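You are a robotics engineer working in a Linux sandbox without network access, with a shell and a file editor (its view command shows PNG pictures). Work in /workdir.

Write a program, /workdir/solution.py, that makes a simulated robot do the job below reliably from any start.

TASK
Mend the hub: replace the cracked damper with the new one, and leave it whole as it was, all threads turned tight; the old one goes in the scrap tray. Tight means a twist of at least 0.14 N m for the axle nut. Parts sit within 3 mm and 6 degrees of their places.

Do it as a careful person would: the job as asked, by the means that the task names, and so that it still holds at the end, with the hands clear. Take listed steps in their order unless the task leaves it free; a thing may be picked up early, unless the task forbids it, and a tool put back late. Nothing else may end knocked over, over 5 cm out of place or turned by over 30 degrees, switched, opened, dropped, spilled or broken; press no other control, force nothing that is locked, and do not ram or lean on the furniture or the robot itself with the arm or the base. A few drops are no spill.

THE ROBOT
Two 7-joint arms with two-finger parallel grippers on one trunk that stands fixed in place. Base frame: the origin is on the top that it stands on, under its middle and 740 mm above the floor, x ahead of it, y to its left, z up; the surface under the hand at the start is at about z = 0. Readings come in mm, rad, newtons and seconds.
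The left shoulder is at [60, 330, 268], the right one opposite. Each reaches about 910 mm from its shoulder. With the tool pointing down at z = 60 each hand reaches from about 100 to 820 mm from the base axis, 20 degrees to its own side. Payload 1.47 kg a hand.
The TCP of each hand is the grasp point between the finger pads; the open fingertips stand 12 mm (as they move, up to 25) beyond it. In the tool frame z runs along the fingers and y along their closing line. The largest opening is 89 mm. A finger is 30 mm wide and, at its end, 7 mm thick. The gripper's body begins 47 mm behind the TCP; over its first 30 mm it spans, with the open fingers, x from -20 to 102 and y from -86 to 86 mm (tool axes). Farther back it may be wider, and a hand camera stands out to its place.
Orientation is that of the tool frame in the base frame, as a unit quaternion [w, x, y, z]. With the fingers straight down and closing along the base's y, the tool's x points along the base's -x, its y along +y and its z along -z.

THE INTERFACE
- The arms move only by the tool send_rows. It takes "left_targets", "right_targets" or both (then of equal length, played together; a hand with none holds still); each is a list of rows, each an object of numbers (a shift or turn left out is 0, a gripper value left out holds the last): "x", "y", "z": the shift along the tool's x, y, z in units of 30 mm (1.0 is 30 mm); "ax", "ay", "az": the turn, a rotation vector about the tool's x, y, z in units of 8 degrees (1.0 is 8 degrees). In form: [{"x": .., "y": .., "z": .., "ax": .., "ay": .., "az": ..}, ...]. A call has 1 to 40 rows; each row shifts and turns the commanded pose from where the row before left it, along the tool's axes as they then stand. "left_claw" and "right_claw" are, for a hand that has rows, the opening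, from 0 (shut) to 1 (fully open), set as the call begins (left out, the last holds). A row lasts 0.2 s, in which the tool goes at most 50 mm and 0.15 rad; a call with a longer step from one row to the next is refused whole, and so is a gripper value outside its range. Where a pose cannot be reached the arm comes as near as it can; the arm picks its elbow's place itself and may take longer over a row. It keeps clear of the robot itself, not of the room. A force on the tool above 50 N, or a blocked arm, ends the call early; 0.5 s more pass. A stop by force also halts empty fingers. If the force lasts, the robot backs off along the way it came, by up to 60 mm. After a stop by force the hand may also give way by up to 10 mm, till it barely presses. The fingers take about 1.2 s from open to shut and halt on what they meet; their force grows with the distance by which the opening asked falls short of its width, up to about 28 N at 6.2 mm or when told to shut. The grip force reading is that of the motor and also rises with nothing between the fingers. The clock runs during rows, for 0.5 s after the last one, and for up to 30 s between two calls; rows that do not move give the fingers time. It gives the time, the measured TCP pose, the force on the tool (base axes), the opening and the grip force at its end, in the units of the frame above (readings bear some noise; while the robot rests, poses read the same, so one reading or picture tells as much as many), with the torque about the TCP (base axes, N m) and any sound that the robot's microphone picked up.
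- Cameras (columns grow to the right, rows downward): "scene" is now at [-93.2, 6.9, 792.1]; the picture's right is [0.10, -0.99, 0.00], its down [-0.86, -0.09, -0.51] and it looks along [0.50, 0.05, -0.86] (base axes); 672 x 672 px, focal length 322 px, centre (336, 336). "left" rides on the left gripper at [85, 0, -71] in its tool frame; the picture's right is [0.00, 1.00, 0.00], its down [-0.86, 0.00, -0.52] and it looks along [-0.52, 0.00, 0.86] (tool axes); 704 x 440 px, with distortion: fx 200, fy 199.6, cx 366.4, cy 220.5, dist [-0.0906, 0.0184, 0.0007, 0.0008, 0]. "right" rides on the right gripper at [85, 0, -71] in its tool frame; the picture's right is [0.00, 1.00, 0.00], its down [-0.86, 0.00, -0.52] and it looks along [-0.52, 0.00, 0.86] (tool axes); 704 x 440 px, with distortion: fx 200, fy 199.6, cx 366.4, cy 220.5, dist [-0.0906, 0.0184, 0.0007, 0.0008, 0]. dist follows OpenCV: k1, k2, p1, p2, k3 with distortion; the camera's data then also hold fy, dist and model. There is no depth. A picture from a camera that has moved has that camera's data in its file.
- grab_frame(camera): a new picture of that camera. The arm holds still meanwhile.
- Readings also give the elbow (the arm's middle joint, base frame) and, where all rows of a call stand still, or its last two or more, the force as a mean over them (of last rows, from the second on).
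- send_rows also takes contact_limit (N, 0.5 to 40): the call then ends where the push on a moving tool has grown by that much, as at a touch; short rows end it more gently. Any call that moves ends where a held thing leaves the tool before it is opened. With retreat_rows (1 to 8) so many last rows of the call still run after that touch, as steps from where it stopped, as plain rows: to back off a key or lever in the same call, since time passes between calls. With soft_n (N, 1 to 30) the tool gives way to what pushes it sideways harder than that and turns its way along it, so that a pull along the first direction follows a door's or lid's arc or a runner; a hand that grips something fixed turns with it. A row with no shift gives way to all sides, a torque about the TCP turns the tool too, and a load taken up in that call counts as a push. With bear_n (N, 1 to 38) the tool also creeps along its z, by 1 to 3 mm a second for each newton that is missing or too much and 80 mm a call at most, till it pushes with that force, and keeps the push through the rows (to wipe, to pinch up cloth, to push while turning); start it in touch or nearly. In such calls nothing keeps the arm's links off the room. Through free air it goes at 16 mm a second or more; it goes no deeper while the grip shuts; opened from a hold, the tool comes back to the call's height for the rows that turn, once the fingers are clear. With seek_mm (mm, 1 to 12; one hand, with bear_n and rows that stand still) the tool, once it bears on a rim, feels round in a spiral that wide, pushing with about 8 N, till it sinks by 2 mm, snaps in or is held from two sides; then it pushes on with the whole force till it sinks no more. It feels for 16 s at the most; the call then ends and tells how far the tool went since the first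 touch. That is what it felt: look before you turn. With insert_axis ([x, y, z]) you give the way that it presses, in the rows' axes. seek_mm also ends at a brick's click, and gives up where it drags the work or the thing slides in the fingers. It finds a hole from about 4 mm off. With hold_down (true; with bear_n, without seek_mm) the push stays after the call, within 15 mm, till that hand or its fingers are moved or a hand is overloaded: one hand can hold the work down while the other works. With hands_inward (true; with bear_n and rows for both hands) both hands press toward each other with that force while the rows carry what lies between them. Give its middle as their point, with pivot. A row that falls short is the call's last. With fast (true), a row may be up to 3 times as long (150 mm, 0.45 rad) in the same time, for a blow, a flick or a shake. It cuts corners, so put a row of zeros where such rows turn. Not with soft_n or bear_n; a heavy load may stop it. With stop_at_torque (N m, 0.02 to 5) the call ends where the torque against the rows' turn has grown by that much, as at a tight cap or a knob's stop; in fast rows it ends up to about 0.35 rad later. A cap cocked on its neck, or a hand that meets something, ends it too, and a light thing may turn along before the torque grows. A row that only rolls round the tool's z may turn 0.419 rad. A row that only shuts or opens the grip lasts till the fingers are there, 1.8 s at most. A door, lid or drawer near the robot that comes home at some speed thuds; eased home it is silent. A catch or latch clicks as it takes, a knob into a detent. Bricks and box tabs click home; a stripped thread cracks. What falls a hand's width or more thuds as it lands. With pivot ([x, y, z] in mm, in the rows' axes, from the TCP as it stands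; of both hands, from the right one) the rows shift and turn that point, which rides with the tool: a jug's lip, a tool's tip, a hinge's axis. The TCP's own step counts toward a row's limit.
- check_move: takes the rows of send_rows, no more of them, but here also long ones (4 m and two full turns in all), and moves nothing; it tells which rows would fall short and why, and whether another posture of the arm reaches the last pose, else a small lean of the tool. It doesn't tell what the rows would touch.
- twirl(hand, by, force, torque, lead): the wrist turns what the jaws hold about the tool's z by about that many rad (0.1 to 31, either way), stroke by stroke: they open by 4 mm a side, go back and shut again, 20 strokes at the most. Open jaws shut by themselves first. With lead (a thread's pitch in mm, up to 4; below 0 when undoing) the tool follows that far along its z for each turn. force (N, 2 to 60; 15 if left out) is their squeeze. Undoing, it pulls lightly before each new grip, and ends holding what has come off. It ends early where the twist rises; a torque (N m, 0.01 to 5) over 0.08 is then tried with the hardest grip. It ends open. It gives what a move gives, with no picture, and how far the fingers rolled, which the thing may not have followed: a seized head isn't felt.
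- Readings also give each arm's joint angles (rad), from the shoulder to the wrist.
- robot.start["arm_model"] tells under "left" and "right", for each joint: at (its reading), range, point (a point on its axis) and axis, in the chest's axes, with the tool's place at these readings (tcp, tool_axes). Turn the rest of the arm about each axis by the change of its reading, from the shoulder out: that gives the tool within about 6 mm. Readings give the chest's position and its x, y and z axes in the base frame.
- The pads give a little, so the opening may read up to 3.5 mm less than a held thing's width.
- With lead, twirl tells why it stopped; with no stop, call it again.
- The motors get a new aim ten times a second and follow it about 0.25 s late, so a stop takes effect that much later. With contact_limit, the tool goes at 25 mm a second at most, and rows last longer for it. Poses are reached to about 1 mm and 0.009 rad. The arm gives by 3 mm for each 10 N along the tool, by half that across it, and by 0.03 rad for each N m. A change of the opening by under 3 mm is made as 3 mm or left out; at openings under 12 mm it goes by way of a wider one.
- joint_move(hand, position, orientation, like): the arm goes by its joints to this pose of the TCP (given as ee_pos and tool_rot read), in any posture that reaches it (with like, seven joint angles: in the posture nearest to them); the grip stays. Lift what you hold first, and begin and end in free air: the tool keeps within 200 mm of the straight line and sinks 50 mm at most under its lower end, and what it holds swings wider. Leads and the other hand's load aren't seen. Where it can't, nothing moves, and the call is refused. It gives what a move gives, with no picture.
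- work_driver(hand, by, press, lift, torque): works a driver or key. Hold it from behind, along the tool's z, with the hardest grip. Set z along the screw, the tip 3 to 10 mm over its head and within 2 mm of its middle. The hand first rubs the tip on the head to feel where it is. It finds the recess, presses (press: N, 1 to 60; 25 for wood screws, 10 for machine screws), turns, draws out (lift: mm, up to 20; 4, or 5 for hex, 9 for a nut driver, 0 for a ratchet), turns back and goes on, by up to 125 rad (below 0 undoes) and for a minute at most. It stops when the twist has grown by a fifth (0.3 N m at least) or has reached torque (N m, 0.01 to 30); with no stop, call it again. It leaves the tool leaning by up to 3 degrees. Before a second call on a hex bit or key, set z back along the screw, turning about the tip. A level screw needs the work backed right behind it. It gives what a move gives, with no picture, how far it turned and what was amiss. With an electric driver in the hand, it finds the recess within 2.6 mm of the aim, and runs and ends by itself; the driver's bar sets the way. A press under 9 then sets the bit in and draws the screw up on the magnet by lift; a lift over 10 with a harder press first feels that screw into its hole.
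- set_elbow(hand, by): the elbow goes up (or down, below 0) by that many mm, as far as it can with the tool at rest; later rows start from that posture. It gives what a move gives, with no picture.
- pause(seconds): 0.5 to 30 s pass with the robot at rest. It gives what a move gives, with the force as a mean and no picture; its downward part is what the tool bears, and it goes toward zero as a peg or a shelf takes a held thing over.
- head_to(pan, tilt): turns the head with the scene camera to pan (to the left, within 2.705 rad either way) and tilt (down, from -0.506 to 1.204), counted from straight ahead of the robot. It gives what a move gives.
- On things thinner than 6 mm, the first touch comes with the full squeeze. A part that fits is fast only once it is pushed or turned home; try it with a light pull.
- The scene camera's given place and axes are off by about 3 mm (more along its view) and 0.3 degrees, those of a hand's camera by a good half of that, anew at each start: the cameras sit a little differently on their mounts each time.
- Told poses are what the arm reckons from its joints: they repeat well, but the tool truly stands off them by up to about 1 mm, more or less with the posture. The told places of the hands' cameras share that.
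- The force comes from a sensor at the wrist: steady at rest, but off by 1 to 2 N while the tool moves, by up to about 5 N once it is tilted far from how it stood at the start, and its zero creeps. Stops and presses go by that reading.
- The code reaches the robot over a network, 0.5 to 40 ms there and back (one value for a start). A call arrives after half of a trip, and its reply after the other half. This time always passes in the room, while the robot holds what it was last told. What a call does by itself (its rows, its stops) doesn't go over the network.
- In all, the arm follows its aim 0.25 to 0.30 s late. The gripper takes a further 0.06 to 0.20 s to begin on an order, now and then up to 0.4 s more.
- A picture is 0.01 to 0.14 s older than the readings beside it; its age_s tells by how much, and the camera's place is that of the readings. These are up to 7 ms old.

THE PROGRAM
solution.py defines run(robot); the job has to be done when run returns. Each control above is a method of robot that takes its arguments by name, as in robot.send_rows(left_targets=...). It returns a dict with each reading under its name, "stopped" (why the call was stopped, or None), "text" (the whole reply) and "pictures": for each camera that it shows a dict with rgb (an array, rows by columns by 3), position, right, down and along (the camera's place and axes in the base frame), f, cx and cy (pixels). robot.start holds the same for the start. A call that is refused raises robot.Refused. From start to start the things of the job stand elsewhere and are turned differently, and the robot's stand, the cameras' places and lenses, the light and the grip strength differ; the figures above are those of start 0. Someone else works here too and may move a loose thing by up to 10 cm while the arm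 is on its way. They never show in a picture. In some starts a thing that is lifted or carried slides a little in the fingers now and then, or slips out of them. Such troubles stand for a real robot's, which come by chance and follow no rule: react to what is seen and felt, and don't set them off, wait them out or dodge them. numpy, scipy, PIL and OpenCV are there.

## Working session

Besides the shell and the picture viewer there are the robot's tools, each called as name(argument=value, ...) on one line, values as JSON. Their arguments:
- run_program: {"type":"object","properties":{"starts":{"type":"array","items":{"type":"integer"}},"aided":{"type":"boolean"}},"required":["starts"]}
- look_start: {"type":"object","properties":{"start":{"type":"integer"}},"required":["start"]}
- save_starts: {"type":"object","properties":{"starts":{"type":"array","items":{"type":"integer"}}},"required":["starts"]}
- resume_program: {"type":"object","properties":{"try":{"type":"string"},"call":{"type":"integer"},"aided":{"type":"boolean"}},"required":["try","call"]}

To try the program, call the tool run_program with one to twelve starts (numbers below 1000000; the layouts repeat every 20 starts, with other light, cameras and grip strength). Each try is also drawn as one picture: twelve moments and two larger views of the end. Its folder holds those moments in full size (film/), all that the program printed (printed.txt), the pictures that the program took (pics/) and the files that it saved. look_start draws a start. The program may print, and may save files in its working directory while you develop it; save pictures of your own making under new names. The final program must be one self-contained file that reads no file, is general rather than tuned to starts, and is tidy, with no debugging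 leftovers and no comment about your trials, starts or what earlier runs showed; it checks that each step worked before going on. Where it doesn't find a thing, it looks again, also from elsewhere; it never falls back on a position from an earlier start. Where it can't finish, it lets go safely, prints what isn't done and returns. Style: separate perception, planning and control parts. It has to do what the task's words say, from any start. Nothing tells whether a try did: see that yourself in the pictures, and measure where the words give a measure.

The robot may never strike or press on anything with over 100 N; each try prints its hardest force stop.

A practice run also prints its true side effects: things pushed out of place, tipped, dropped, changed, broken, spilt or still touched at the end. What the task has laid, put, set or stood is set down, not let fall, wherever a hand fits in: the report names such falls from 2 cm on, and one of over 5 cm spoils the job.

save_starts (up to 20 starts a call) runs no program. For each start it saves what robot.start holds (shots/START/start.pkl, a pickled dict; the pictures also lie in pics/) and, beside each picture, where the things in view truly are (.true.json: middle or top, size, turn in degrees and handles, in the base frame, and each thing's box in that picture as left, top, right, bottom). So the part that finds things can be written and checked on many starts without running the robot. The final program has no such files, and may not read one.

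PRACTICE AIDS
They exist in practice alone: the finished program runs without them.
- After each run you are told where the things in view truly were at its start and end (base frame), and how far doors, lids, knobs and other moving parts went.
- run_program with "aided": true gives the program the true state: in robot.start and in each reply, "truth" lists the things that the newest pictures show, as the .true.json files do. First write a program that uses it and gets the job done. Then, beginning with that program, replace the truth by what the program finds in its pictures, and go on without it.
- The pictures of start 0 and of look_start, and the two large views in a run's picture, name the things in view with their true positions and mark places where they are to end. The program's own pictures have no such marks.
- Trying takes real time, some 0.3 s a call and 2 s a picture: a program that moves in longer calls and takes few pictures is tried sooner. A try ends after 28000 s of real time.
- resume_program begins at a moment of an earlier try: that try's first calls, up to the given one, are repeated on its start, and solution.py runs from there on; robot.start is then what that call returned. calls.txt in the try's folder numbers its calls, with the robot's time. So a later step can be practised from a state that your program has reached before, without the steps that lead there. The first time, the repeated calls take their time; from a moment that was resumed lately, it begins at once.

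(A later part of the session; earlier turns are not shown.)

```bash
cd /workdir; cat src/30_vision.py
```

```text
# ======================================================================================
# Perception
# ======================================================================================

GOOD_MATCH, FAIR_MATCH = 0.42, 0.3


def edge_tensor(image):
    """For each pixel the edge energy, and its two parts by doubled direction."""
    across, down = (cv2.Scharr(image, -1, dx, 1 - dx) / 32 for dx in (1, 0))
    xx, yy, xy = (across * across).sum(2), (down * down).sum(2), (across * down).sum(2)
    return np.dstack([xx + yy, xx - yy, 2 * xy])


class View:
    """A picture with its camera, and the edge strength in it by direction."""

    def __init__(self, picture, bias=np.eye(4), mount=np.eye(4), screens=(), cast=(0.0, 0.0)):
        self.rgb = np.asarray(picture["rgb"])[:, :, :3].astype(np.float32)
        left, _, right = np.linalg.svd(np.column_stack([picture[k] for k in ("right", "down", "along")]))
        self.told = shift(*picture["position"])
        self.told[:3, :3] = left @ right
        self.pose = bias @ self.told @ mount
        self.focal = np.array([picture["f"], picture.get("fy", picture["f"])], float)
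        self.middle = np.array([picture["cx"], picture["cy"]], float) - 0.5
        self.distortion = np.array(picture.get("dist", np.zeros(5)), float)
        self.screens, self.cast = list(screens), cast
        self.tone = cv2.GaussianBlur(np.sqrt(self.rgb + 4.0), (0, 0), 0.7)
        self.tensor = edge_tensor(self.tone)
        self.grain = float(np.median(self.tensor[..., 0]))
        self.open = np.pad(np.ones(np.subtract(self.rgb.shape[:2], 6), np.float32), 3)

    @property
    def eye(self):
        return self.pose[:3, 3]

    def project(self, points, pose=None):
        pose = self.pose if pose is None else pose
        seen = (np.asarray(points, float) - pose[:3, 3]) @ pose[:3, :3]
        depth = np.maximum(seen[..., 2], 1e-3)
        x, y = np.clip(seen[..., 0] / depth, -4, 4), np.clip(seen[..., 1] / depth, -4, 4)
        k1, k2, p1, p2, k3 = self.distortion
        r2 = x * x + y * y
        gain = 1 + r2 * (k1 + r2 * (k2 + r2 * k3))
        bent = np.stack([x * gain + 2 * p1 * x * y + p2 * (r2 + 2 * x * x),
                         y * gain + p1 * (r2 + 2 * y * y) + 2 * p2 * x * y], axis=-1)
        return bent * self.focal + self.middle

    def inside(self, pixels, border=3):
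        height, width = self.rgb.shape[:2]
        return ((pixels > border) & (pixels < (width - 1 - border, height - 1 - border))).all(axis=-1)

    def outline(self, shape, pose, screens=()):
        """The visible edge points of a shape (own frame), their pixels and their normals in the picture."""
        points, tangents = shape.edges(pose, self.eye, [*self.screens, *screens])
        pixels = self.project(apply(pose, points))
        along = self.project(apply(pose, points + 0.2 * tangents)) - pixels
        length = np.linalg.norm(along, axis=1)
        keep = self.inside(pixels) & (length > 0.3 * np.median(length) if len(length) else True)
        normals = along[keep, ::-1] * (1, -1) / length[keep, None]
        return points[keep], pixels[keep], normals

    def without(self, things):
        """A copy in which the edges of known things are blanked out."""
        view, drawn = copy(self), np.zeros_like(self.open)
        for shape, pose in things:
            others = [thing for thing in things if thing[1] is not pose]
            _, pixels, normals = self.outline(shape, pose, others)
            for a, b in zip(*(np.round(pixels + step * normals[:, ::-1] * (1, -1)).astype(int).tolist() for step in (-1.5, 1.5))):
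                cv2.line(drawn, a, b, 1.0, 2)
        view.open = self.open * (1 - drawn)
        view.tensor = self.tensor * view.open[..., None]
        return view


def sample(image, pixels):
    """Bilinear samples of an image at a rows x columns x 2 array of pixels."""
    pixels = pixels.astype(np.float32)
    return cv2.remap(image, pixels[..., 0], pixels[..., 1], cv2.INTER_LINEAR)


def agreement(view, pixels, normals):
    """From -1 to 1: how clearly an edge with the given normal runs through each pixel."""
    total, even, odd = np.moveaxis(sample(view.tensor, pixels), -1, 0)
    nx, ny = normals[..., 0], normals[..., 1]
    return (even * (nx * nx - ny * ny) + odd * 2 * nx * ny) / (total + 4 * view.grain + 0.01)


def match(view, shape, pose, screens=()):
    """How well a shape at a pose explains the picture's edges; less where little of it is in view."""
    _, pixels, normals = view.outline(shape, pose, screens)
    if len(pixels) < 15:
        return 0.0
    share = len(pixels) / len(shape.edges(pose, view.eye)[0])
    return float(agreement(view, pixels[None], normals).mean()) * min(1.0, math.sqrt(share / 0.4))


def nearest_edges(view, pixels, normals, reach):
    """For each pixel the distance along its normal to the likeliest edge, and a weight for it."""
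    steps = np.linspace(-reach - 1, reach + 1, 41)
    line = pixels[:, None] + normals[:, None] * steps[None, :, None]
    total, even, odd = np.moveaxis(sample(view.tensor, line), -1, 0)
    nx, ny = normals[:, :1], normals[:, 1:]
    strength = np.sqrt(np.maximum(total + even * (nx * nx - ny * ny) + odd * 2 * nx * ny, 0) / 2)
    peak = np.zeros_like(strength)
    peak[:, 1:-1] = (strength[:, 1:-1] >= strength[:, :-2]) & (strength[:, 1:-1] > strength[:, 2:])
    merit = peak * np.maximum(agreement(view, line, normals[:, None]), 0) * np.sqrt(strength)
    best = (merit * np.exp(-(steps / reach) ** 2)).argmax(axis=1)
    crest = np.maximum(strength - 0.6 * strength[np.arange(len(best)), best, None], 0)
    crest *= np.abs(steps - steps[best, None]) < 1.3
    distance = (crest * steps).sum(1) / (crest.sum(1) + 1e-9)
    found = pixels + normals * distance[:, None]
    weight = np.maximum(agreement(view, found[None], normals)[0], 0) * (merit.max(axis=1) > 0)
    return distance, weight


def refine(scene, spread, reaches=(4.0, 3.0, 2.0, 1.5, 1.5), start=0.0):
    """Fit numbers, each expected within its spread of 0, so that the scene's edges meet the pictures'.

    scene(numbers) lists (view, camera pose, shape, shape pose, screens). Returns the numbers.
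    """
    spread = np.asarray(spread, float)
    numbers = np.zeros(len(spread)) + start
    for reach in reaches:
        ties = []
        for view, camera, shape, pose, screens in scene(numbers):
            view.pose = camera
            points, pixels, normals = view.outline(shape, pose, screens)
            distance, weight = nearest_edges(view, pixels, normals, reach) if len(points) else (np.zeros(0),) * 2
            ties.append((points, normals, (pixels * normals).sum(1) + distance, weight))

        def misses(trial):
            return np.concatenate([(view.project(apply(pose, points), camera) * normals).sum(1) - goal
                                   for (view, camera, _, pose, _), (points, normals, goal, _)
                                   in zip(scene(trial), ties)])

        trust = np.concatenate([tie[3] for tie in ties])
        miss = misses(numbers)
        slopes = np.column_stack([(misses(numbers + 0.01 * unit) - miss) / 0.01 for unit in np.eye(len(spread))])
        step = np.zeros(len(spread))
        for _ in range(4):
            weight = trust / (1 + ((miss + slopes @ step) / (0.35 * reach)) ** 2)
            step = -np.linalg.solve(slopes.T @ (slopes * weight[:, None]) + np.diag(spread ** -2.0),
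                                    slopes.T @ (miss * weight) + numbers / spread ** 2)
        numbers = numbers + step
    return numbers


def fit(views, shape, pose, screens=(), spread=(4, 4, 0.3, 0.01, 0.01, 6), **options):
    """The pose near the given one that suits the views best. spread: how far it may shift and turn, in base axes."""
    cameras = [view.pose for view in views]

    def moved(step):
        return shift(*pose[:3, 3]) @ small_move(step) @ shift(*-pose[:3, 3]) @ pose

    return moved(refine(lambda step: [(view, camera, shape, moved(step), screens)
                                      for view, camera in zip(views, cameras)], spread, **options))


class Overhead:
    """A picture redrawn as seen from straight above, on a level square round a point."""

    def __init__(self, view, middle, half, size, detail):
        self.eye, self.middle = view.eye, middle
        self.cell = max(0.9 * np.linalg.norm(view.eye - middle) / view.focal[0], size / detail)
        self.rim = math.ceil(1.7 * size / self.cell)
        self.span = self.rim + math.ceil(half / self.cell)
        steps = np.arange(-self.span, self.span + 1) * self.cell
        pixels = view.project(middle + block(steps, steps, [0]).reshape(len(steps), -1, 3).swapaxes(0, 1))
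        tensor = edge_tensor(sample(view.tone, pixels))
        slopes = tensor[..., 1:] / (tensor[..., :1] + 6 * view.grain + 0.02) * sample(view.open, pixels)[..., None]
        self.planes = cv2.split(cv2.GaussianBlur(slopes.astype(np.float32), (0, 0), 0.8))

    def cells(self, points):
        """Where points show, counted from the middle."""
        sight = points - self.eye
        return (self.eye[:2] + sight[..., :2] * (self.middle[2] - self.eye[2]) / sight[..., 2:] - self.middle[:2]) / self.cell

    def scores(self, shape, pose):
        """How well the shape's outline suits the picture when it is slid to each cell."""
        points, tangents = shape.edges(pose, self.eye)
        places = self.cells(apply(pose, points))
        along = self.cells(apply(pose, points + 0.2 * tangents)) - places
        doubled, length = 2 * np.arctan2(along[:, 0], -along[:, 1]), np.linalg.norm(along, axis=1)
        column, row = np.clip(np.round(places).astype(int).T + self.rim, 0, 2 * self.rim)
        kernels = np.zeros((2, 2 * self.rim + 1, 2 * self.rim + 1), np.float32)
        for kernel, weights in zip(kernels, (np.cos(doubled), np.sin(doubled))):
            np.add.at(kernel, (row, column), weights * length / length.sum())
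        return sum(cv2.filter2D(plane, -1, kernel) for plane, kernel in zip(self.planes, kernels))


def sightings(views, shape, poses, half, rise, detail):
    """Scores and poses where the views show a shape in one of the poses, shifted by up to half across and rise up."""
    seen = apply(poses[0], shape.edges(poses[0], views[0].eye)[0])
    middle = np.r_[np.mean([apply(pose, shape.corners.mean(axis=0)) for pose in poses], axis=0)[:2], np.median(seen[:, 2])]
    size = np.linalg.norm(seen - middle, axis=1).max()
    plans = [Overhead(view, middle, half + rise, size, detail) for view in views]
    cell = min(plan.cell for plan in plans)
    across, up = (np.arange(-round(far / step), round(far / step) + 1) * step for far, step in ((half, cell), (rise, 2 * cell)))
    shifts = block(across, across, up).reshape(len(across), -1, 3)
    lookups = [plan.cells(middle + shifts) + plan.span for plan in plans]
    scores = np.array([np.mean([sample(plan.scores(shape, pose), lookup) for plan, lookup in zip(plans, lookups)], axis=0)
                       for pose in poses])
    best = scores.max(axis=0)
    return [(best[row, column], shift(*shifts[row, column]) @ poses[scores[:, row, column].argmax()])
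            for row, column in np.argwhere((best >= maximum_filter(best, (7, 7 * len(up)))) & (best > 0.12))]


def likeliest(found, count):
    return [pose for _, pose in sorted(found, key=lambda entry: -entry[0])[:count]]


def guesses(view, shape, poses, half, detail=35):
    """Sightings within half of the given poses. Wide fields are cut into tiles, as the slant of view changes."""
    tiles = math.ceil(half / (45 if detail > 20 else 60))
    offsets = (2 * np.arange(tiles) + 1 - tiles) * half / tiles
    return [entry for offset in block(offsets, offsets, [0]) if view.inside(view.project(poses[0][:3, 3] + offset), -20)
            for entry in sightings([view], shape, [shift(*offset) @ pose for pose in poses], half / tiles, 0, detail)]


def possible(view, part, found, things, count):
    """The likeliest of some sightings, well apart, that have the part's colour and are neither in known things nor behind them."""
    poses = []
    for pose in likeliest(found, 400):
        if (len(poses) < count and all(np.linalg.norm(part.middle(pose) - part.middle(other)) > 8 for other in poses)
                and len(view.outline(part.shape, pose, things)[0]) > 0.35 * len(part.shape.edges(pose, view.eye)[0]) > 0
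                and not clashes(part, pose, things) and has_colour(view, part, pose, things)):
            poses.append(pose)
    return poses


def colours_on(view, shape, pose, screens):
    points = shape.drawn_in(view.outline(shape, pose, screens)[0])
    return sample(view.rgb, view.project(apply(pose, points))[None])[0]


def tint(view, shape, pose, screens=()):
    """The logarithms of red over green and of green over blue on a thing, less the camera's cast."""
    colours = np.log(colours_on(view, shape, pose, screens) + 3.0)
    return np.median(colours[:, :2] - colours[:, 1:], axis=0) - view.cast


def has_colour(view, part, pose, screens=()):
    """Whether the thing at a pose has the part's colour. Brass may be bleached by glare."""
    red, yellow = tint(view, part.shape, pose, screens)
    glare = (colours_on(view, part.shape, pose, screens).max(axis=1) > 225).mean() > 0.25
    return {"red": red > 0.45, "brass": yellow - red > (-0.02 if glare else 0.16), "tan": 0.14 < red + yellow < 0.65,
            "black": red + yellow < 0.14, "steel": red + yellow < 0.4}[part.colour]


def contrast(view, part, pose):
    """From 0 to 0.4: how much a part at this pose would stand out in colour from most of what is round it."""
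    pixels = view.project(apply(pose, part.shape.corners))
    oval = ring(1, 0, 16)[:, :2] @ np.linalg.cholesky(np.cov(pixels.T) + np.eye(2) / 10).T
    colours = np.log(sample(view.rgb, pixels.mean(axis=0) + np.multiply.outer((0.3, 0.7, 2.1), oval)) + 6.0)
    steps = colours[2] - np.median(colours[:2], axis=(0, 1))
    return min(np.percentile(np.linalg.norm(1.4 * steps - 1.2 * steps.mean(axis=1, keepdims=True), axis=1), 25), 0.4)


def merit(views, part, pose, screens):
    """How well views bear out a part at a pose; 0 if what lies there has another colour."""
    scores = [match(view, part.shape, pose, screens) for view in views]
    best = views[np.argmax(scores)]
    return float(np.mean(scores)) if max(scores) > 0 and has_colour(best, part, pose, screens) else 0.0


def best_of(views, part, poses, screens, least):
    """Of some poses the one that the views bear out best, or None if they bear out none."""
    score, pose = max([(merit(views, part, pose, screens), pose) for pose in poses], key=lambda entry: entry[0], default=(0, None))
    return pose if score > least else None


def clashes(part, pose, things):
    """Whether a part at this pose would stick in the bench or in the things on it."""
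    points = apply(pose, part.shape.drawn_in(part.shape.points[::4]))
    inside = [shape.holds(apply(inverse(place), points), 2.0) for shape, place in things]
    return np.any([points[:, 2] < -2, *inside], axis=0).mean() > 0.2


def looks(part, pose, step):
    """A pose turned about the vertical in steps, through all the different looks that this gives the part."""
    period = part.period if abs(pose[2, 2]) > 0.99 else 360
    middle = shift(*part.middle(pose))
    return [middle @ turn("z", angle) @ inverse(middle) @ pose for angle in np.arange(0, period, step)] if period else [pose]


def sought(part):
    """The shape to slide over a picture: of the carrier only its round boss."""
    return BOSS if part is CARRIER else part.shape


def settle(views, part, seed, screens, **options):
    """A part's pose, fitted from a sighting."""
    if part is CARRIER:
        boss = fit(views, BOSS, seed, screens, **options)
        seed = max((boss @ turn("z", angle) for angle in np.arange(-45, 45, 1.5)),
                   key=lambda pose: sum(match(view, CARRIER.shape, pose, screens) for view in views))
    return fit(views, part.shape, seed, screens, **options)


def find(view, part, centre, half, screens=(), count=4):
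    """The pose of a part that lies like centre and within half of it, or None if the view shows none."""
    found = guesses(view, sought(part), looks(part, centre, 90 if part is CARRIER else min(18, 230 / part.radius)), half)
    seeds = [centre, *possible(view, part, found, screens, count)]
    return best_of([view], part, [settle([view], part, seed, screens) for seed in seeds], screens, GOOD_MATCH)


def suspects(view, part, fields, things):
    """Where a view may show a fallen part, the likeliest first. A field is a level pose, its half width and attitudes."""
    view = view.without(things)
    found = [(score + contrast(view, part, pose), pose) for centre, half, attitudes in fields for attitude in attitudes
             for score, pose in guesses(view, sought(part), looks(part, centre @ part.resting(attitude), coarse_step(part)), half, 16)
             if score > 0.22]
    poses = [settle([view], part, seed, things, spread=(4, 4, 2, 4, 4, 6), reaches=(5, 4, 3, 2, 1.5))
             for seed in possible(view, part, found, things, 24)]
    rated = [(merit([view], part, pose, things) + contrast(view, part, pose), pose) for pose in poses]
    return likeliest([entry for entry in rated if entry[0] > 0.58], len(rated))


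def coarse_step(part):
    return 90 if part is CARRIER else min(24, 550 / part.radius)


def locate(views, part, suspect, things):
    """The pose of a part that lies or leans in any way near a suspect, from close views; None if they show none."""
    blanked, middle = [view.without(things) for view in views], part.middle(suspect)

    def rating(pose):
        edges = min(merit(views, part, pose, things), merit(blanked, part, pose, things) + 0.1)
        return edges + min(0.08, 0.4 * np.mean([contrast(view, part, pose) for view in views]))

    def best(attitudes, give, favour):
        found = []
        for attitude in attitudes:
            poses = looks(part, shift(*middle - part.middle(attitude)) @ attitude, coarse_step(part))
            found += sorted(sightings(blanked, sought(part), poses, 25, 20, 16), key=lambda entry: -entry[0])[:1]
        poses = [settle(blanked, part, seed, things, spread=(3, 3, 3, give, give, 6), reaches=(7, 6, 5, 4, 3, 2, 1.5))
                 for seed in likeliest([entry for entry in found if not clashes(part, entry[1], things)], 6)]
        return [(rating(pose) + favour, pose) for pose in poses if not clashes(part, pose, things)]

    rated = best(part.attitudes, 0.01, 0.03) + best(part.leanings(), 10, 0.0)
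    found = likeliest([entry for entry in rated if entry[0] > 0.52], 1)
    if found and part.attitudes[-1] is UPSIDE_DOWN:
        found.append(fit(views, part.shape, found[0] @ shift(z=part.height) @ UPSIDE_DOWN, things, (1, 1, 1, 0.01, 0.01, 1)))
    return best_of(views, part, found, things, 0.0)


def confirm(view, part, seat, screens):
    """The pose of a part that its seat holds in place, or None if the view does not show it there."""
    turns = range(-30, 30, 10) if part is NUT else [0]
    spread = (0.1, 0.1, 0.1, 0.01, 0.01, 6 if part is NUT else 0.3)
    poses = [fit([view], part.shape, seat @ turn("z", angle), screens, spread) for angle in turns]
    return best_of([view], part, poses, screens, FAIR_MATCH)


def calibrate(views, carrier, screens):
    """From views of the sprocket all round: the camera's error on its mount, and the sprocket's pose."""
    def scene(numbers):
        return [(view, shift(*numbers[10 + 3 * i:13 + 3 * i]) @ view.told @ small_move(numbers[:6]),
                 CARRIER.shape, carrier @ upright(*numbers[6:10]), screens) for i, view in enumerate(views)]

    def offset(view):
        seen = find(view, CARRIER, carrier, 30)
        return np.zeros(3) if seen is None else (carrier - seen + view.pose - view.told)[:3, 3]

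    numbers = refine(scene, [2, 2, 2, 0.2, 0.2, 0.2, 5, 5, 0.3, 2] + [0.1] * 3 * len(views), (3, 3, 2, 1.5, 1.5),
                     start=np.concatenate([np.zeros(10), *map(offset, views)]))
    return small_move(numbers[:6]), carrier @ upright(*numbers[6:10])


def held_pose(view, part, tool, held, screens):
    """A part's pose in the tool frame, or None. It may have slid or swung in the fingers, but that needs clear evidence.

    A soft part swings more readily.
    """
    shape, expected = part.squeezed or part.shape, tool @ held
    cases = [(abs(angle) / 300, spun(expected, angle), (1, 1, 0.1, 0.1, 0.1, 1.5)) for angle in (0, -4, 4)]
    cases += [(0.06, raised(expected, -slide), (1, 1, 3, 0.2, 0.2, 1.5)) for slide in (-4, 3, 6, 9, 12)]
    cases += [(0.11 if part.squeezed else 0.2, tool @ shift(*held[:3, 3]) @ turn("y", swing) @ shift(*-held[:3, 3]) @ held,
               (1.5, 1.5, 3, 4, 4, 1.5)) for swing in (-24, -12, 0, 12, 24)]
    fits = [(doubt, fit([view], shape, seed, screens, spread)) for doubt, seed, spread in cases]
    pose = likeliest([(match(view, shape, pose, screens) - doubt, pose) for doubt, pose in fits], 1)[0]
    return inverse(tool) @ pose if match(view, shape, pose, screens) > FAIR_MATCH else None


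def hub_pose(view, hub, covered, screens):
    """The hub's pose near the given one, or None. When it is covered, its sprocket stands in for it."""
    shape, height = (CARRIER.shape, CARRIER.seat) if covered else (HUB, 0.0)
    pose = fit([view], shape, raised(hub, height), screens, (3, 3, 0.1, 0.01, 0.01, 2))
    if match(view, shape, pose, screens) < GOOD_MATCH:
        seeds = likeliest(guesses(view, shape, [spun(raised(hub, height), angle) for angle in (0, -3, 3)], 25), 1)
        pose = fit([view], shape, (*seeds, pose)[0], screens, (3, 3, 0.1, 0.01, 0.01, 2))
    if match(view, shape, pose, screens) < GOOD_MATCH:
        return None
    return upright(*pose[:2, 3], 0.0, heading(hub if covered else pose))


def cracked_pocket(view, hub):
    """The pocket (hub frame) whose damper is tan and not black, or None if none stands out."""
    warmth = [tint(view, NEW_DAMPER.shape, hub @ pocket, [(HUB, hub)]).sum() for pocket in POCKETS]
    order = np.argsort(warmth)
    return POCKETS[order[-1]] if warmth[order[-1]] - warmth[order[-2]] > 0.2 else None
```

```bash
cd /workdir; n=$(grep -n "FORCED DROP" runs/040_start63/log.txt | head -1 | cut -d: -f1); grep -n "PRINT\|FORCED DROP" runs/040_start63/log.txt | cut -c1-200; sed -n "$((n-3)),$((n+135))p" runs/040_start63/log.txt | grep -v "saved state" | cut -c1-230
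```

```text
64:[252] FORCED DROP axle nut (238.0,-207.5,207.6 h-165.5 t0.1)
66:[253] PRINT Mishap: the axle nut slipped out of the fingers.
200:[507] FORCED DROP washer (252.9,-344.2,202.5 h-12.5 t0.2)
202:[508] PRINT Mishap: the washer slipped out of the fingers.
234:[551] PRINT Mishap: the washer slipped out of the fingers.
267:[605] PRINT Mishap: the right hand did not get to its goal: out of reach.
281:[628] PRINT Mishap: the right hand did not get to its goal: it fell short.
319:[696] PRINT Mishap: the right hand did not get to its goal: it fell short.
344:[733] PRINT Mishap: the right hand did not get to its goal: it fell short.
347:[738] PRINT Mishap: the right hand did not get to its goal: it fell short.
372:[772] PRINT Mishap: the right hand did not get to its goal: stopped in row 12 (right hand): the force on the tool passed its limit at 50 N (the readings are from after the stop); the commanded pos
397:[805] PRINT Mishap: the right hand did not get to its goal: it fell short.
421:[844] PRINT Mishap: the right hand did not get to its goal: it fell short.
422:[844] PRINT Stopped: too many mishaps. Not done: take off the washer; take off the collar; take off the sprocket carrier; find the cracked damper; put the cracked damper in the tray; fit the new d
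[250]    . send_ r 4  (233.6,-205.6,235.8 h-98.5 t0.1) F [-0.1, -0.2, -0.1] Tz 0.0 w 19.3 J 2.0 -1.6 -0.7 2.6 -0.8 2.0 -2.9 ez 304  
[251]    . set_e r 0 {'by': 200} (233.6,-205.6,235.5 h-98.5 t0.2) F [0.0, 0.0, 0.1] Tz 0.0 w 19.3 J 1.8 -1.4 -0.7 2.7 -0.7 1.8 -3.1 ez 349 STOP out of reach ['right : row 1']
[252]    . send_ r 1  (238.0,-206.7,235.2 h-105.5 t0.1) F [0.0, -0.1, -0.3] Tz -0.01 w 19.3 J 1.8 -1.4 -0.7 2.7 -0.7 1.8 -2.9 ez 344  
[252] FORCED DROP axle nut (238.0,-207.5,207.6 h-165.5 t0.1)
[253]    . send_ r 2 {'right_claw': 0.4044943820224719} (245.4,-209.0,235.3 h-120.3 t0.1) F [0.1, -0.4, 0.0] Tz 0.0 w 36.4 J 1.8 -1.4 -0.7 2.7 -0.7 1.8 -2.7 ez 360  
[253] PRINT Mishap: the axle nut slipped out of the fingers.
[254]    . set_e r 0 {'by': 200} (245.4,-208.9,235.3 h-120.1 t0.2) F [-0.3, 0.1, 0.2] Tz 0.0 w 36.4 J 1.3 -1.1 -0.5 2.7 -0.5 1.5 -3.1 ez 436 STOP out of reach ['right : row 1']
[261]    . send_ r 30  (309.3,-459.9,329.9 h-0.3 t0.3) F [-0.5, -0.5, -0.3] Tz -0.01 w 36.4 J -0.0 -0.7 -0.3 2.3 -0.2 1.5 -0.3 ez 522  
[265]    . send_ l 14 {'left_claw': 1.0} (233.7,-119.2,226.7 h-89.9 t0.3) F [0.1, 0.0, 0.0] Tz 0.0 w 88.7 J 1.2 0.0 -0.0 2.0 0.0 1.1 -0.4 ez 559  
[265] look 14 left (233.7,-119.2,227.0 h-89.9 t0.3)
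[265] hub True (233.6,-205.5,0.0 h-0.2 t0.0) m 0.79 [([234.0, -205.0], -90.0)]
[265] ===== take off the axle nut
[269]    . send_ l 14  (310.5,461.3,329.6 h-0.2 t0.5) F [0.1, 0.0, -0.2] Tz 0.0 w 88.7 J 0.5 -0.9 -0.6 2.3 -0.4 1.6 0.0 ez 486  
[271]    . send_ r 8 {'right_claw': 1.0} (270.4,-193.8,224.7 h29.5 t0.2) F [0.2, -0.1, 0.2] Tz 0.01 w 88.4 J 0.3 -0.8 0.2 2.7 0.1 1.3 -0.1 ez 506  
[271] look 15 right (270.4,-194.5,224.8 h29.5 t0.2)
[271] suspects axle nut 2 ['(402.4,-400.6,24.1 h-122.2 t88.8)'] TRUE 398,-399,12/22 h52 t90 9s
[282]    . send_ r 2 {'right_claw': 1.0} (233.6,-204.4,225.8 h30.1 t0.1) F [0.1, -0.1, -0.2] Tz 0.0 w 88.4 J 0.4 -1.0 0.2 2.8 0.2 1.4 -0.1 ez 471  
[282] look 16 right (233.6,-205.1,225.9 h30.1 t0.1)
[286]    . send_ r 16 {'right_claw': 1.0} (234.0,-204.6,226.7 h149.9 t0.2) F [-0.1, -0.1, 0.1] Tz 0.01 w 88.4 J 1.0 -1.0 -0.3 2.8 -0.2 1.4 -1.7 ez 466  
[286] look 17 right (234.0,-205.3,226.8 h149.9 t0.2)
[287]    . set_e r 0 {'by': 200} (234.1,-204.6,226.7 h149.7 t0.2) F [-0.2, 0.0, 0.1] Tz 0.0 w 88.4 J 0.9 -1.0 -0.2 2.8 -0.2 1.4 -1.8 ez 471 STOP out of reach ['right : row 1']
[293]    . send_ r 30 {'right_claw': 1.0} (233.6,-204.8,226.3 h-89.7 t0.3) F [0.1, 0.0, 0.1] Tz 0.01 w 88.4 J -0.3 -1.3 0.6 2.7 0.6 1.6 1.5 ez 400  
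[293] look 18 right (233.6,-205.5,226.4 h-89.7 t0.3)
[293] locate axle nut lead [ 234. -205.  174.] None  TRUE 398,-399,12/22 h52 t90 5s
[293] confirm axle nut near (233.6,-205.5,167.5 h-0.2 t0.0) -> None m 0.13 tint [0.15 0.55] TRUE 398,-399,12/22 h52 t90
[293] confirm axle nut near (233.6,-205.5,167.5 h-0.2 t0.0) -> None m 0.03 tint [0.11 0.54] TRUE 398,-399,12/22 h52 t90
[293] confirm axle nut near (233.6,-205.5,167.5 h-0.2 t0.0) -> None m 0.02 tint [0.04 0.3 ] TRUE 398,-399,12/22 h52 t90
[302]    . send_ r 12 {'right_claw': 1.0} (397.2,-396.2,82.0 h-149.9 t0.5) F [0.0, 0.0, 0.1] Tz 0.0 w 88.4 J -1.3 -0.3 1.2 2.7 0.5 0.7 2.1 ez 552  
[302] look 19 right (397.2,-396.9,82.1 h-149.9 t0.5)
[310]    . send_ r 33 {'right_claw': 1.0} (397.4,-395.6,81.9 h60.2 t0.1) F [-0.1, 0.0, 0.1] Tz 0.0 w 88.4 J -0.6 -0.2 0.4 2.7 0.1 0.6 -1.3 ez 565  
[310] look 20 right (397.4,-396.3,82.0 h60.2 t0.1)
[315]    . send_ r 22 {'right_claw': 1.0} (396.8,-395.9,82.6 h-59.8 t0.1) F [-0.3, 0.2, 0.2] Tz 0.0 w 88.4 J -0.9 -0.2 0.7 2.7 0.2 0.6 0.7 ez 563  
[315] look 21 right (396.8,-396.6,82.7 h-59.8 t0.1)
[315] locate axle nut lead [ 397. -397.   24.] (392.2,-394.9,21.9 h51.8 t90.0) mid [ 397.3 -398.9   21.9] up [0. 1. 0.] tilt 90 m 0.56 TRUE 398,-399,12/22 h52 t90 6s
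[315] plan (392.2,-394.9,21.9 h51.8 t90.0) None
[315] plan (392.2,-394.9,21.9 h51.8 t90.0) None
[315] plan (378.5,-327.1,24.2 h-0.2 t90.0) ('right', '(378.4,-343.7,41.6 h-90.2 t30.0)', 21.5, 2.77)
[315] plan (378.5,-327.1,24.2 h179.8 t90.0) ('right', '(378.5,-310.6,41.6 h89.8 t30.0)', 21.5, 2.77)
[315] plan (384.1,-137.2,24.2 h-0.2 t90.0) ('right', '(384.1,-153.7,41.6 h-90.2 t30.0)', 21.5, 2.93)
[315] plan (384.1,-137.2,24.2 h179.8 t90.0) ('right', '(384.2,-120.6,41.6 h89.8 t30.0)', 21.5, 2.74)
[315] plan (364.5,-47.1,24.2 h-0.2 t90.0) ('right', '(364.4,-63.6,41.6 h-90.2 t30.0)', 21.5, 2.78)
[315] plan (364.5,-47.1,24.2 h179.8 t90.0) ('right', '(364.5,-30.5,41.6 h89.8 t30.0)', 21.5, 2.75)
[315] plan (392.2,-394.9,21.9 h51.8 t90.0) ('right', '(397.3,-398.9,42.0 h141.8 t0.0)', 21.5, 1.69)
[338]    . send_ r 33 {'right_claw': 0.4044943820224719} (397.9,-398.5,86.6 h141.9 t0.3) F [-0.1, 0.1, 0.3] Tz 0.0 w 36.0 J -0.3 -0.2 0.1 2.7 0.0 0.6 -2.7 ez 566  
[338] look 22 right (397.9,-399.2,86.7 h141.9 t0.3)
[338] find axle nut near (392.2,-394.9,21.9 h51.8 t90.0) 30 -> (391.6,-395.0,21.8 h52.4 t90.0) m 0.61 tint [0.11 0.58] TRUE 398,-399,12/22 h52 t90
[339]    . send_ r 1  (396.8,-398.2,78.6 h142.3 t0.3) F [0.0, 0.1, 0.2] Tz 0.0 w 36.0 J -0.3 -0.1 0.1 2.7 0.0 0.6 -2.7 ez 565  
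[339] look 23 right (396.8,-398.9,78.7 h142.3 t0.3)
[339] find axle nut near (391.6,-395.0,21.8 h52.4 t90.0) 30 -> (391.1,-394.8,21.8 h52.6 t90.0) m 0.62 tint [0.11 0.59] TRUE 398,-399,12/22 h52 t90
[342]    . send_ r 8 {'contact_limit': 6} (396.6,-398.1,41.9 h142.8 t0.3) F [0.1, 0.1, 0.3] Tz 0.0 w 36.0 J -0.3 -0.0 0.1 2.7 -0.0 0.5 -2.7 ez 562  
[344]    . send_ r 1 {'right_claw': 0.0} (396.6,-398.2,42.0 h142.8 t0.3) F [0.1, -0.1, 0.5] Tz 0.01 w 22.0 J -0.3 -0.0 0.1 2.7 -0.0 0.5 -2.7 ez 562  
[345]    . send_ r 3  (395.9,-397.5,59.5 h142.8 t0.2) F [0.2, 0.2, 0.1] Tz 0.0 w 22.0 J -0.3 -0.1 0.1 2.7 0.0 0.5 -2.7 ez 564  
[349]    . send_ r 16  (364.1,-53.0,77.9 h90.3 t0.4) F [-0.1, 0.3, -0.2] Tz 0.01 w 22.0 J -0.0 0.1 0.8 2.5 -0.1 0.6 -0.8 ez 556  
[349]    . send_ r 1  (364.4,-52.9,68.4 h89.8 t0.4) F [0.3, 0.3, 0.5] Tz 0.01 w 22.0 J -0.0 0.1 0.8 2.4 -0.2 0.6 -0.7 ez 554  
[352]    . send_ r 11 {'contact_limit': 4.0} (364.2,-53.0,41.9 h89.7 t0.4) F [-0.1, -0.1, 0.9] Tz 0.0 w 22.0 J 0.0 0.2 0.7 2.5 -0.3 0.5 -0.6 ez 545 STOP stopped in row 11 (right hand): the force on the tool changed by as much as w
[353]    . send_ r 1 {'right_claw': 0.4044943820224719} (364.2,-53.0,41.9 h89.7 t0.4) F [0.1, 0.1, 0.3] Tz 0.0 w 35.6 J 0.0 0.2 0.7 2.5 -0.3 0.5 -0.6 ez 545  
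[354]    . send_ r 3  (364.2,-53.1,86.8 h89.7 t0.2) F [-0.4, 0.0, 0.3] Tz 0.0 w 35.6 J -0.0 0.1 0.8 2.4 -0.1 0.7 -0.8 ez 558  
[357]    . send_ r 8 {'right_claw': 1.0} (390.6,-32.6,225.2 h30.3 t0.3) F [0.0, 0.0, -0.1] Tz 0.0 w 88.4 J -0.1 -0.1 0.8 2.1 0.1 1.1 0.1 ez 563  
[357] look 24 right (390.6,-33.3,225.3 h30.3 t0.3)
[357] suspects axle nut 3 ['(365.7,-62.8,24.1 h-108.7 t85.4)'] TRUE 364,-54,12/22 h0 t90 11s
[369]    . send_ r 4 {'right_claw': 1.0} (364.7,-55.3,82.1 h30.1 t0.3) F [0.3, 0.2, 0.4] Tz 0.01 w 88.4 J -0.0 0.1 0.8 2.4 -0.1 0.6 0.3 ez 557  
[369] look 25 right (364.7,-56.0,82.2 h30.1 t0.3)
[373]    . send_ r 16 {'right_claw': 1.0} (364.5,-55.7,82.4 h150.3 t0.2) F [0.4, 0.0, 0.6] Tz 0.02 w 88.4 J -0.2 0.1 1.0 2.5 -0.1 0.6 -1.8 ez 557  
[373] look 26 right (364.5,-56.4,82.5 h150.3 t0.2)
[380]    . send_ r 33 {'right_claw': 1.0} (364.8,-55.7,82.4 h-90.2 t0.3) F [0.1, 0.2, 0.2] Tz 0.01 w 88.4 J 0.1 0.1 0.6 2.5 -0.1 0.6 2.3 ez 558  
[380] look 27 right (364.8,-56.4,82.5 h-90.2 t0.3)
[380] locate axle nut lead [365. -56.  24.] (364.2,-48.1,22.5 h0.6 t90.0) mid [364.2 -54.6  22.5] up [0. 1. 0.] tilt 90 m 0.53 TRUE 364,-54,12/22 h0 t90 5s
[380] plan (364.2,-48.1,22.5 h0.6 t90.0) None
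[380] plan (364.2,-48.1,22.5 h0.6 t90.0) ('right', '(364.4,-65.9,42.1 h-89.4 t30.0)', 21.5, 3.17)
[391]    . send_ r 16 {'right_claw': 0.4044943820224719} (364.9,-88.0,81.0 h-89.5 t29.9) F [0.0, -0.2, 0.2] Tz -0.01 w 35.6 J 0.2 -0.1 0.3 2.7 1.1 0.5 1.1 ez 564  
[391] look 28 right (364.9,-88.7,81.1 h-89.5 t29.9)
[391] find axle nut near (364.2,-48.1,22.5 h0.6 t90.0) 30 -> (363.9,-47.7,22.3 h3.3 t90.0) m 0.69 tint [0.08 0.51] TRUE 364,-54,12/22 h0 t90
[392]    . send_ r 1  (366.6,-83.1,74.0 h-86.8 t29.8) F [-0.5, 0.1, 0.1] Tz -0.03 w 35.6 J 0.2 -0.0 0.3 2.6 1.1 0.5 1.1 ez 562  
[392] look 29 right (366.6,-83.8,74.1 h-86.8 t29.8)
[392] find axle nut near (363.9,-47.7,22.3 h3.3 t90.0) 30 -> (364.3,-47.5,22.1 h3.1 t90.0) m 0.70 tint [0.07 0.49] TRUE 364,-54,12/22 h0 t90
[395]    . send_ r 8 {'contact_limit': 6} (364.6,-64.1,41.2 h-86.8 t29.8) F [-0.2, 0.1, 0.0] Tz -0.01 w 35.6 J 0.3 0.1 0.3 2.6 1.2 0.4 1.0 ez 553  
[396]    . send_ r 1 {'right_claw': 0.0} (364.6,-64.3,41.5 h-86.8 t29.8) F [-0.4, -0.2, 1.1] Tz 0.0 w 22.0 J 0.3 0.1 0.3 2.6 1.2 0.4 1.0 ez 553  
[398]    . send_ r 3  (365.0,-64.7,57.4 h-86.8 t29.8) F [-0.4, 0.3, -0.1] Tz -0.03 w 22.0 J 0.3 0.1 0.3 2.6 1.2 0.5 1.1 ez 557  
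[404]    . send_ r 29  (347.9,-42.6,62.1 h-30.3 t60.1) F [0.8, 0.1, 0.6] Tz -0.04 w 22.0 J 0.4 0.6 0.9 2.3 -1.4 1.5 2.8 ez 499  
[405]    . send_ r 1  (347.4,-43.1,52.8 h-30.3 t60.0) F [0.6, 0.0, 0.5] Tz -0.03 w 22.0 J 0.4 0.6 0.9 2.3 -1.4 1.5 2.8 ez 493  
[407]    . send_ r 11 {'contact_limit': 4.0} (347.5,-43.1,37.6 h-30.3 t60.0) F [0.5, 0.1, 1.7] Tz -0.06 w 22.0 J 0.5 0.6 0.8 2.3 -1.4 1.6 2.8 ez 483 STOP stopped in row 7 (right hand): the force on the tool changed by as much as w
[408]    . send_ r 1 {'right_claw': 0.4044943820224719} (347.5,-43.1,37.6 h-30.3 t60.0) F [0.6, 0.3, 1.0] Tz -0.05 w 36.0 J 0.5 0.6 0.8 2.3 -1.4 1.5 2.8 ez 483  
[409]    . send_ r 3  (313.7,-23.8,60.3 h-30.3 t60.0) F [0.5, 0.1, 0.9] Tz -0.03 w 36.0 J 0.5 0.6 0.9 2.3 -1.3 1.6 2.8 ez 491  
[414]    . send_ r 23 {'right_claw': 1.0} (389.9,-37.2,225.3 h30.2 t0.3) F [-0.1, 0.6, -0.1] Tz 0.0 w 88.4 J 0.7 -0.1 0.0 2.1 0.0 1.1 0.2 ez 564  
[414] look 30 right (389.9,-37.9,225.4 h30.2 t0.3)
[414] suspects axle nut 0 [] TRUE 365,-53,12/19 h59 t0 10s
[426]    . send_ r 2 {'right_claw': 1.0} (430.2,-79.9,225.3 h30.2 t0.3) F [-0.3, 0.1, 0.2] Tz 0.01 w 88.4 J 0.6 -0.1 -0.0 2.1 0.0 1.1 0.1 ez 564  
[426] look 31 right (430.2,-80.6,225.4 h30.2 t0.3)
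[426] suspects axle nut 0 [] TRUE 365,-53,12/19 h59 t0 10s
[439]    . send_ r 10  (310.2,-458.9,330.4 h0.3 t0.3) F [0.2, 0.2, 0.3] Tz 0.01 w 88.4 J 0.2 -0.8 -0.4 2.3 -0.3 1.6 -0.1 ez 510  
[442]    . send_ l 10 {'left_claw': 1.0} (429.8,88.5,224.4 h-29.8 t0.3) F [0.2, -0.2, 0.1] Tz 0.0 w 88.7 J 1.0 -0.1 -0.4 2.1 -0.0 1.1 0.1 ez 564  
[442] look 32 left (429.8,88.5,224.7 h-29.8 t0.3)
[442] suspects axle nut 3 ['(362.7,-53.7,10.9 h-3.7 t2.4)'] TRUE 365,-53,12/19 h59 t0 10s
[456]    . send_ l 10  (310.7,459.1,328.6 h-0.1 t0.0) F [0.0, -0.1, 0.2] Tz 0.0 w 88.7 J 0.5 -0.9 -0.6 2.3 -0.4 1.6 0.1 ez 486  
[459]    . send_ r 13 {'right_claw': 1.0} (363.8,-51.1,71.0 h30.3 t0.3) F [0.2, -0.1, 0.3] Tz 0.01 w 88.4 J 0.6 0.1 0.1 2.4 -0.0 0.6 0.2 ez 555  
[459] look 33 right (363.8,-51.8,71.1 h30.3 t0.3)
[464]    . send_ r 16 {'right_claw': 1.0} (363.0,-52.4,70.7 h149.8 t0.2) F [0.0, 0.0, 0.2] Tz 0.0 w 88.4 J 0.5 0.1 0.2 2.5 -0.0 0.6 -1.8 ez 556  
[464] look 34 right (363.0,-53.1,70.8 h149.8 t0.2)
[470]    . send_ r 30 {'right_claw': 1.0} (363.8,-52.4,70.9 h-90.2 t0.2) F [0.0, 0.1, 0.4] Tz 0.01 w 88.4 J 0.7 0.1 0.1 2.5 -0.0 0.6 2.3 ez 556  
[470] look 35 right (363.8,-53.1,71.0 h-90.2 t0.2)
[470] locate axle nut lead [363. -54.  17.] (364.2,-53.3,12.8 h0.9 t0.0) mid [364.2 -53.3  19.3] up [ 0. -0.  1.] tilt 0 m 0.67 TRUE 365,-53,12/19 h59 t0 6s
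[470] plan (364.2,-53.3,12.8 h0.9 t0.0) ('right', '(364.2,-53.3,40.4 h60.9 t0.0)', 19.0, 0.45)
[481]    . send_ r 21 {'right_claw': 0.4044943820224719} (364.8,-52.2,85.9 h60.8 t0.3) F [0.2, 0.1, 0.2] Tz 0.01 w 35.6 J 0.5 0.0 0.2 2.4 -0.0 0.6 -0.3 ez 558  
[481] look 36 right (364.8,-52.9,86.0 h60.8 t0.3)
[481] find axle nut near (364.2,-53.3,12.8 h0.9 t0.0) 30 -> (364.4,-53.1,12.7 h-2.5 t0.0) m 0.68 tint [0.16 0.64] TRUE 365,-53,12/19 h59 t0
[482]    . send_ r 1  (364.8,-52.4,77.4 h57.4 t0.2) F [0.1, -0.1, 0.2] Tz 0.01 w 35.6 J 0.5 0.1 0.2 2.4 -0.0 0.6 -0.2 ez 557  
[482] look 37 right (364.8,-53.1,77.5 h57.4 t0.2)
[482] find axle nut near (364.4,-53.1,12.7 h-2.5 t0.0) 30 -> (364.6,-52.8,12.6 h-2.3 t0.0) m 0.64 tint [0.16 0.67] TRUE 365,-53,12/19 h59 t0
[485]    . send_ r 8 {'contact_limit': 6} (364.4,-52.4,40.1 h57.4 t0.2) F [0.2, 0.0, 0.2] Tz 0.01 w 35.6 J 0.6 0.2 0.2 2.5 -0.1 0.5 -0.2 ez 548  
[486]    . send_ r 1 {'right_claw': 0.0} (364.3,-52.4,40.1 h58.0 t0.1) F [0.2, 0.0, 0.2] Tz 0.01 w 19.3 J 0.6 0.2 0.2 2.5 -0.1 0.5 -0.2 ez 548  
[487]    . send_ r 3  (364.5,-52.1,57.6 h57.9 t0.1) F [0.1, 0.0, -0.2] Tz 0.0 w 19.3 J 0.5 0.1 0.2 2.5 -0.0 0.6 -0.2 ez 552  
[490]    . send_ r 12  (393.6,-248.9,60.3 h60.3 t0.0) F [0.1, 0.2, 0.0] Tz 0.01 w 19.3 J 0.3 -0.1 -0.0 2.7 -0.0 0.5 -0.8 ez 564  
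[490] look 38 right (393.6,-249.6,60.4 h60.3 t0.0)
[490] held axle nut exp (393.8,-249.3,32.8 h-0.1 t0.1) -> (393.3,-249.3,32.8 h-0.0 t0.1) m 0.55 TRUE 393,-249,32/39 h61 t0
[491]    . send_ r 1  (393.7,-248.6,50.9 h60.3 t0.1) F [0.0, -0.1, 0.0] Tz 0.01 w 19.3 J 0.3 -0.1 -0.0 2.7 -0.0 0.5 -0.8 ez 563  
[493]    . send_ r 7 {'contact_limit': 4.0} (393.9,-248.7,40.0 h60.3 t0.1) F [0.0, -0.1, 0.6] Tz 0.01 w 19.3 J 0.3 -0.0 -0.0 2.7 -0.0 0.5 -0.8 ez 562 STOP stopped in row 6 (right hand): the force on the tool changed by as much as 
[495]    . send_ r 1 {'right_claw': 0.4044943820224719} (393.9,-248.7,40.0 h60.3 t0.1) F [0.0, 0.0, 0.2] Tz 0.02 w 36.4 J 0.3 -0.0 -0.0 2.7 -0.0 0.5 -0.8 ez 562  
[496]    . send_ r 3  (394.2,-248.6,85.2 h60.3 t0.1) F [0.1, -0.2, -0.1] Tz 0.01 w 36.4 J 0.3 -0.2 -0.0 2.7 -0.0 0.6 -0.8 ez 566  
[496] look 39 right (394.2,-249.3,85.3 h60.3 t0.1)
[496] find axle nut near (393.7,-248.7,12.0 h-0.2 t0.0) 30 -> (393.3,-249.1,12.0 h-0.2 t0.0) m 0.69 tint [0.16 0.66] TRUE 394,-249,12/19 h61 t0
[496] ===== take off the washer
[496] plan (233.6,-205.5,165.0 h-0.2 t0.0) ('right', '(233.6,-205.5,185.8 h29.8 t0.0)', 28.0, 1.26)
[499]    . send_ r 9 {'right_claw': 0.449438202247191} (233.2,-204.7,230.0 h29.5 t0.6) F [-0.2, -0.2, 0.0] Tz 0.01 w 40.3 J 0.3 -1.0 0.2 2.8 0.2 1.4 -0.1 ez 466  
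[499] look 40 right (233.2,-205.4,230.1 h29.5 t0.6)
[499] hub True (232.8,-205.2,0.0 h-0.2 t0.0) m 0.63 [([234.0, -205.0], -90.0)]
[499] confirm washer near (232.8,-205.2,165.0 h-0.2 t0.0) -> (232.9,-205.2,165.0 h-0.2 t0.0) m 0.68 tint [0.18 0.68] TRUE 234,-205,165/166 h-90 t0
[500]    . send_ r 1  (232.6,-204.3,222.0 h29.5 t0.1) F [-0.1, 0.0, 0.1] Tz 0.01 w 40.3 J 0.3 -1.0 0.2 2.8 0.2 1.4 -0.1 ez 467  
[500] look 41 right (232.6,-205.0,222.1 h29.5 t0.1)
[500] hub True (233.7,-205.4,0.0 h-0.2 t0.0) m 0.62 [([234.0, -205.0], -90.0)]
[500] confirm washer near (233.7,-205.4,165.0 h-0.2 t0.0) -> (233.7,-205.4,164.9 h-0.2 t0.0) m 0.68 tint [0.17 0.64] TRUE 234,-205,165/166 h-90 t0
[502]    . send_ r 8 {'contact_limit': 6} (234.3,-204.8,185.7 h29.5 t0.1) F [0.1, -0.1, 0.1] Tz 0.01 w 40.3 J 0.3 -1.0 0.3 2.9 0.2 1.2 -0.1 ez 471  
[504]    . send_ r 1 {'right_claw': 0.0} (234.3,-204.8,185.7 h29.5 t0.1) F [0.1, 0.1, 0.1] Tz 0.0 w 27.5 J 0.3 -1.0 0.3 2.9 0.2 1.2 -0.1 ez 471  
[505]    . send_ r 4  (234.0,-205.1,217.0 h29.5 t0.2) F [0.0, 0.0, -0.1] Tz 0.01 w 27.5 J 0.3 -1.0 0.2 2.8 0.2 1.3 -0.1 ez 468  
[507]    . send_ r 7  (253.3,-343.4,223.3 h17.2 t0.3) F [0.2, 0.1, 0.1] Tz 0.0 w 27.5 J 0.0 -1.1 -0.1 2.8 -0.1 1.4 -0.3 ez 451  
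```

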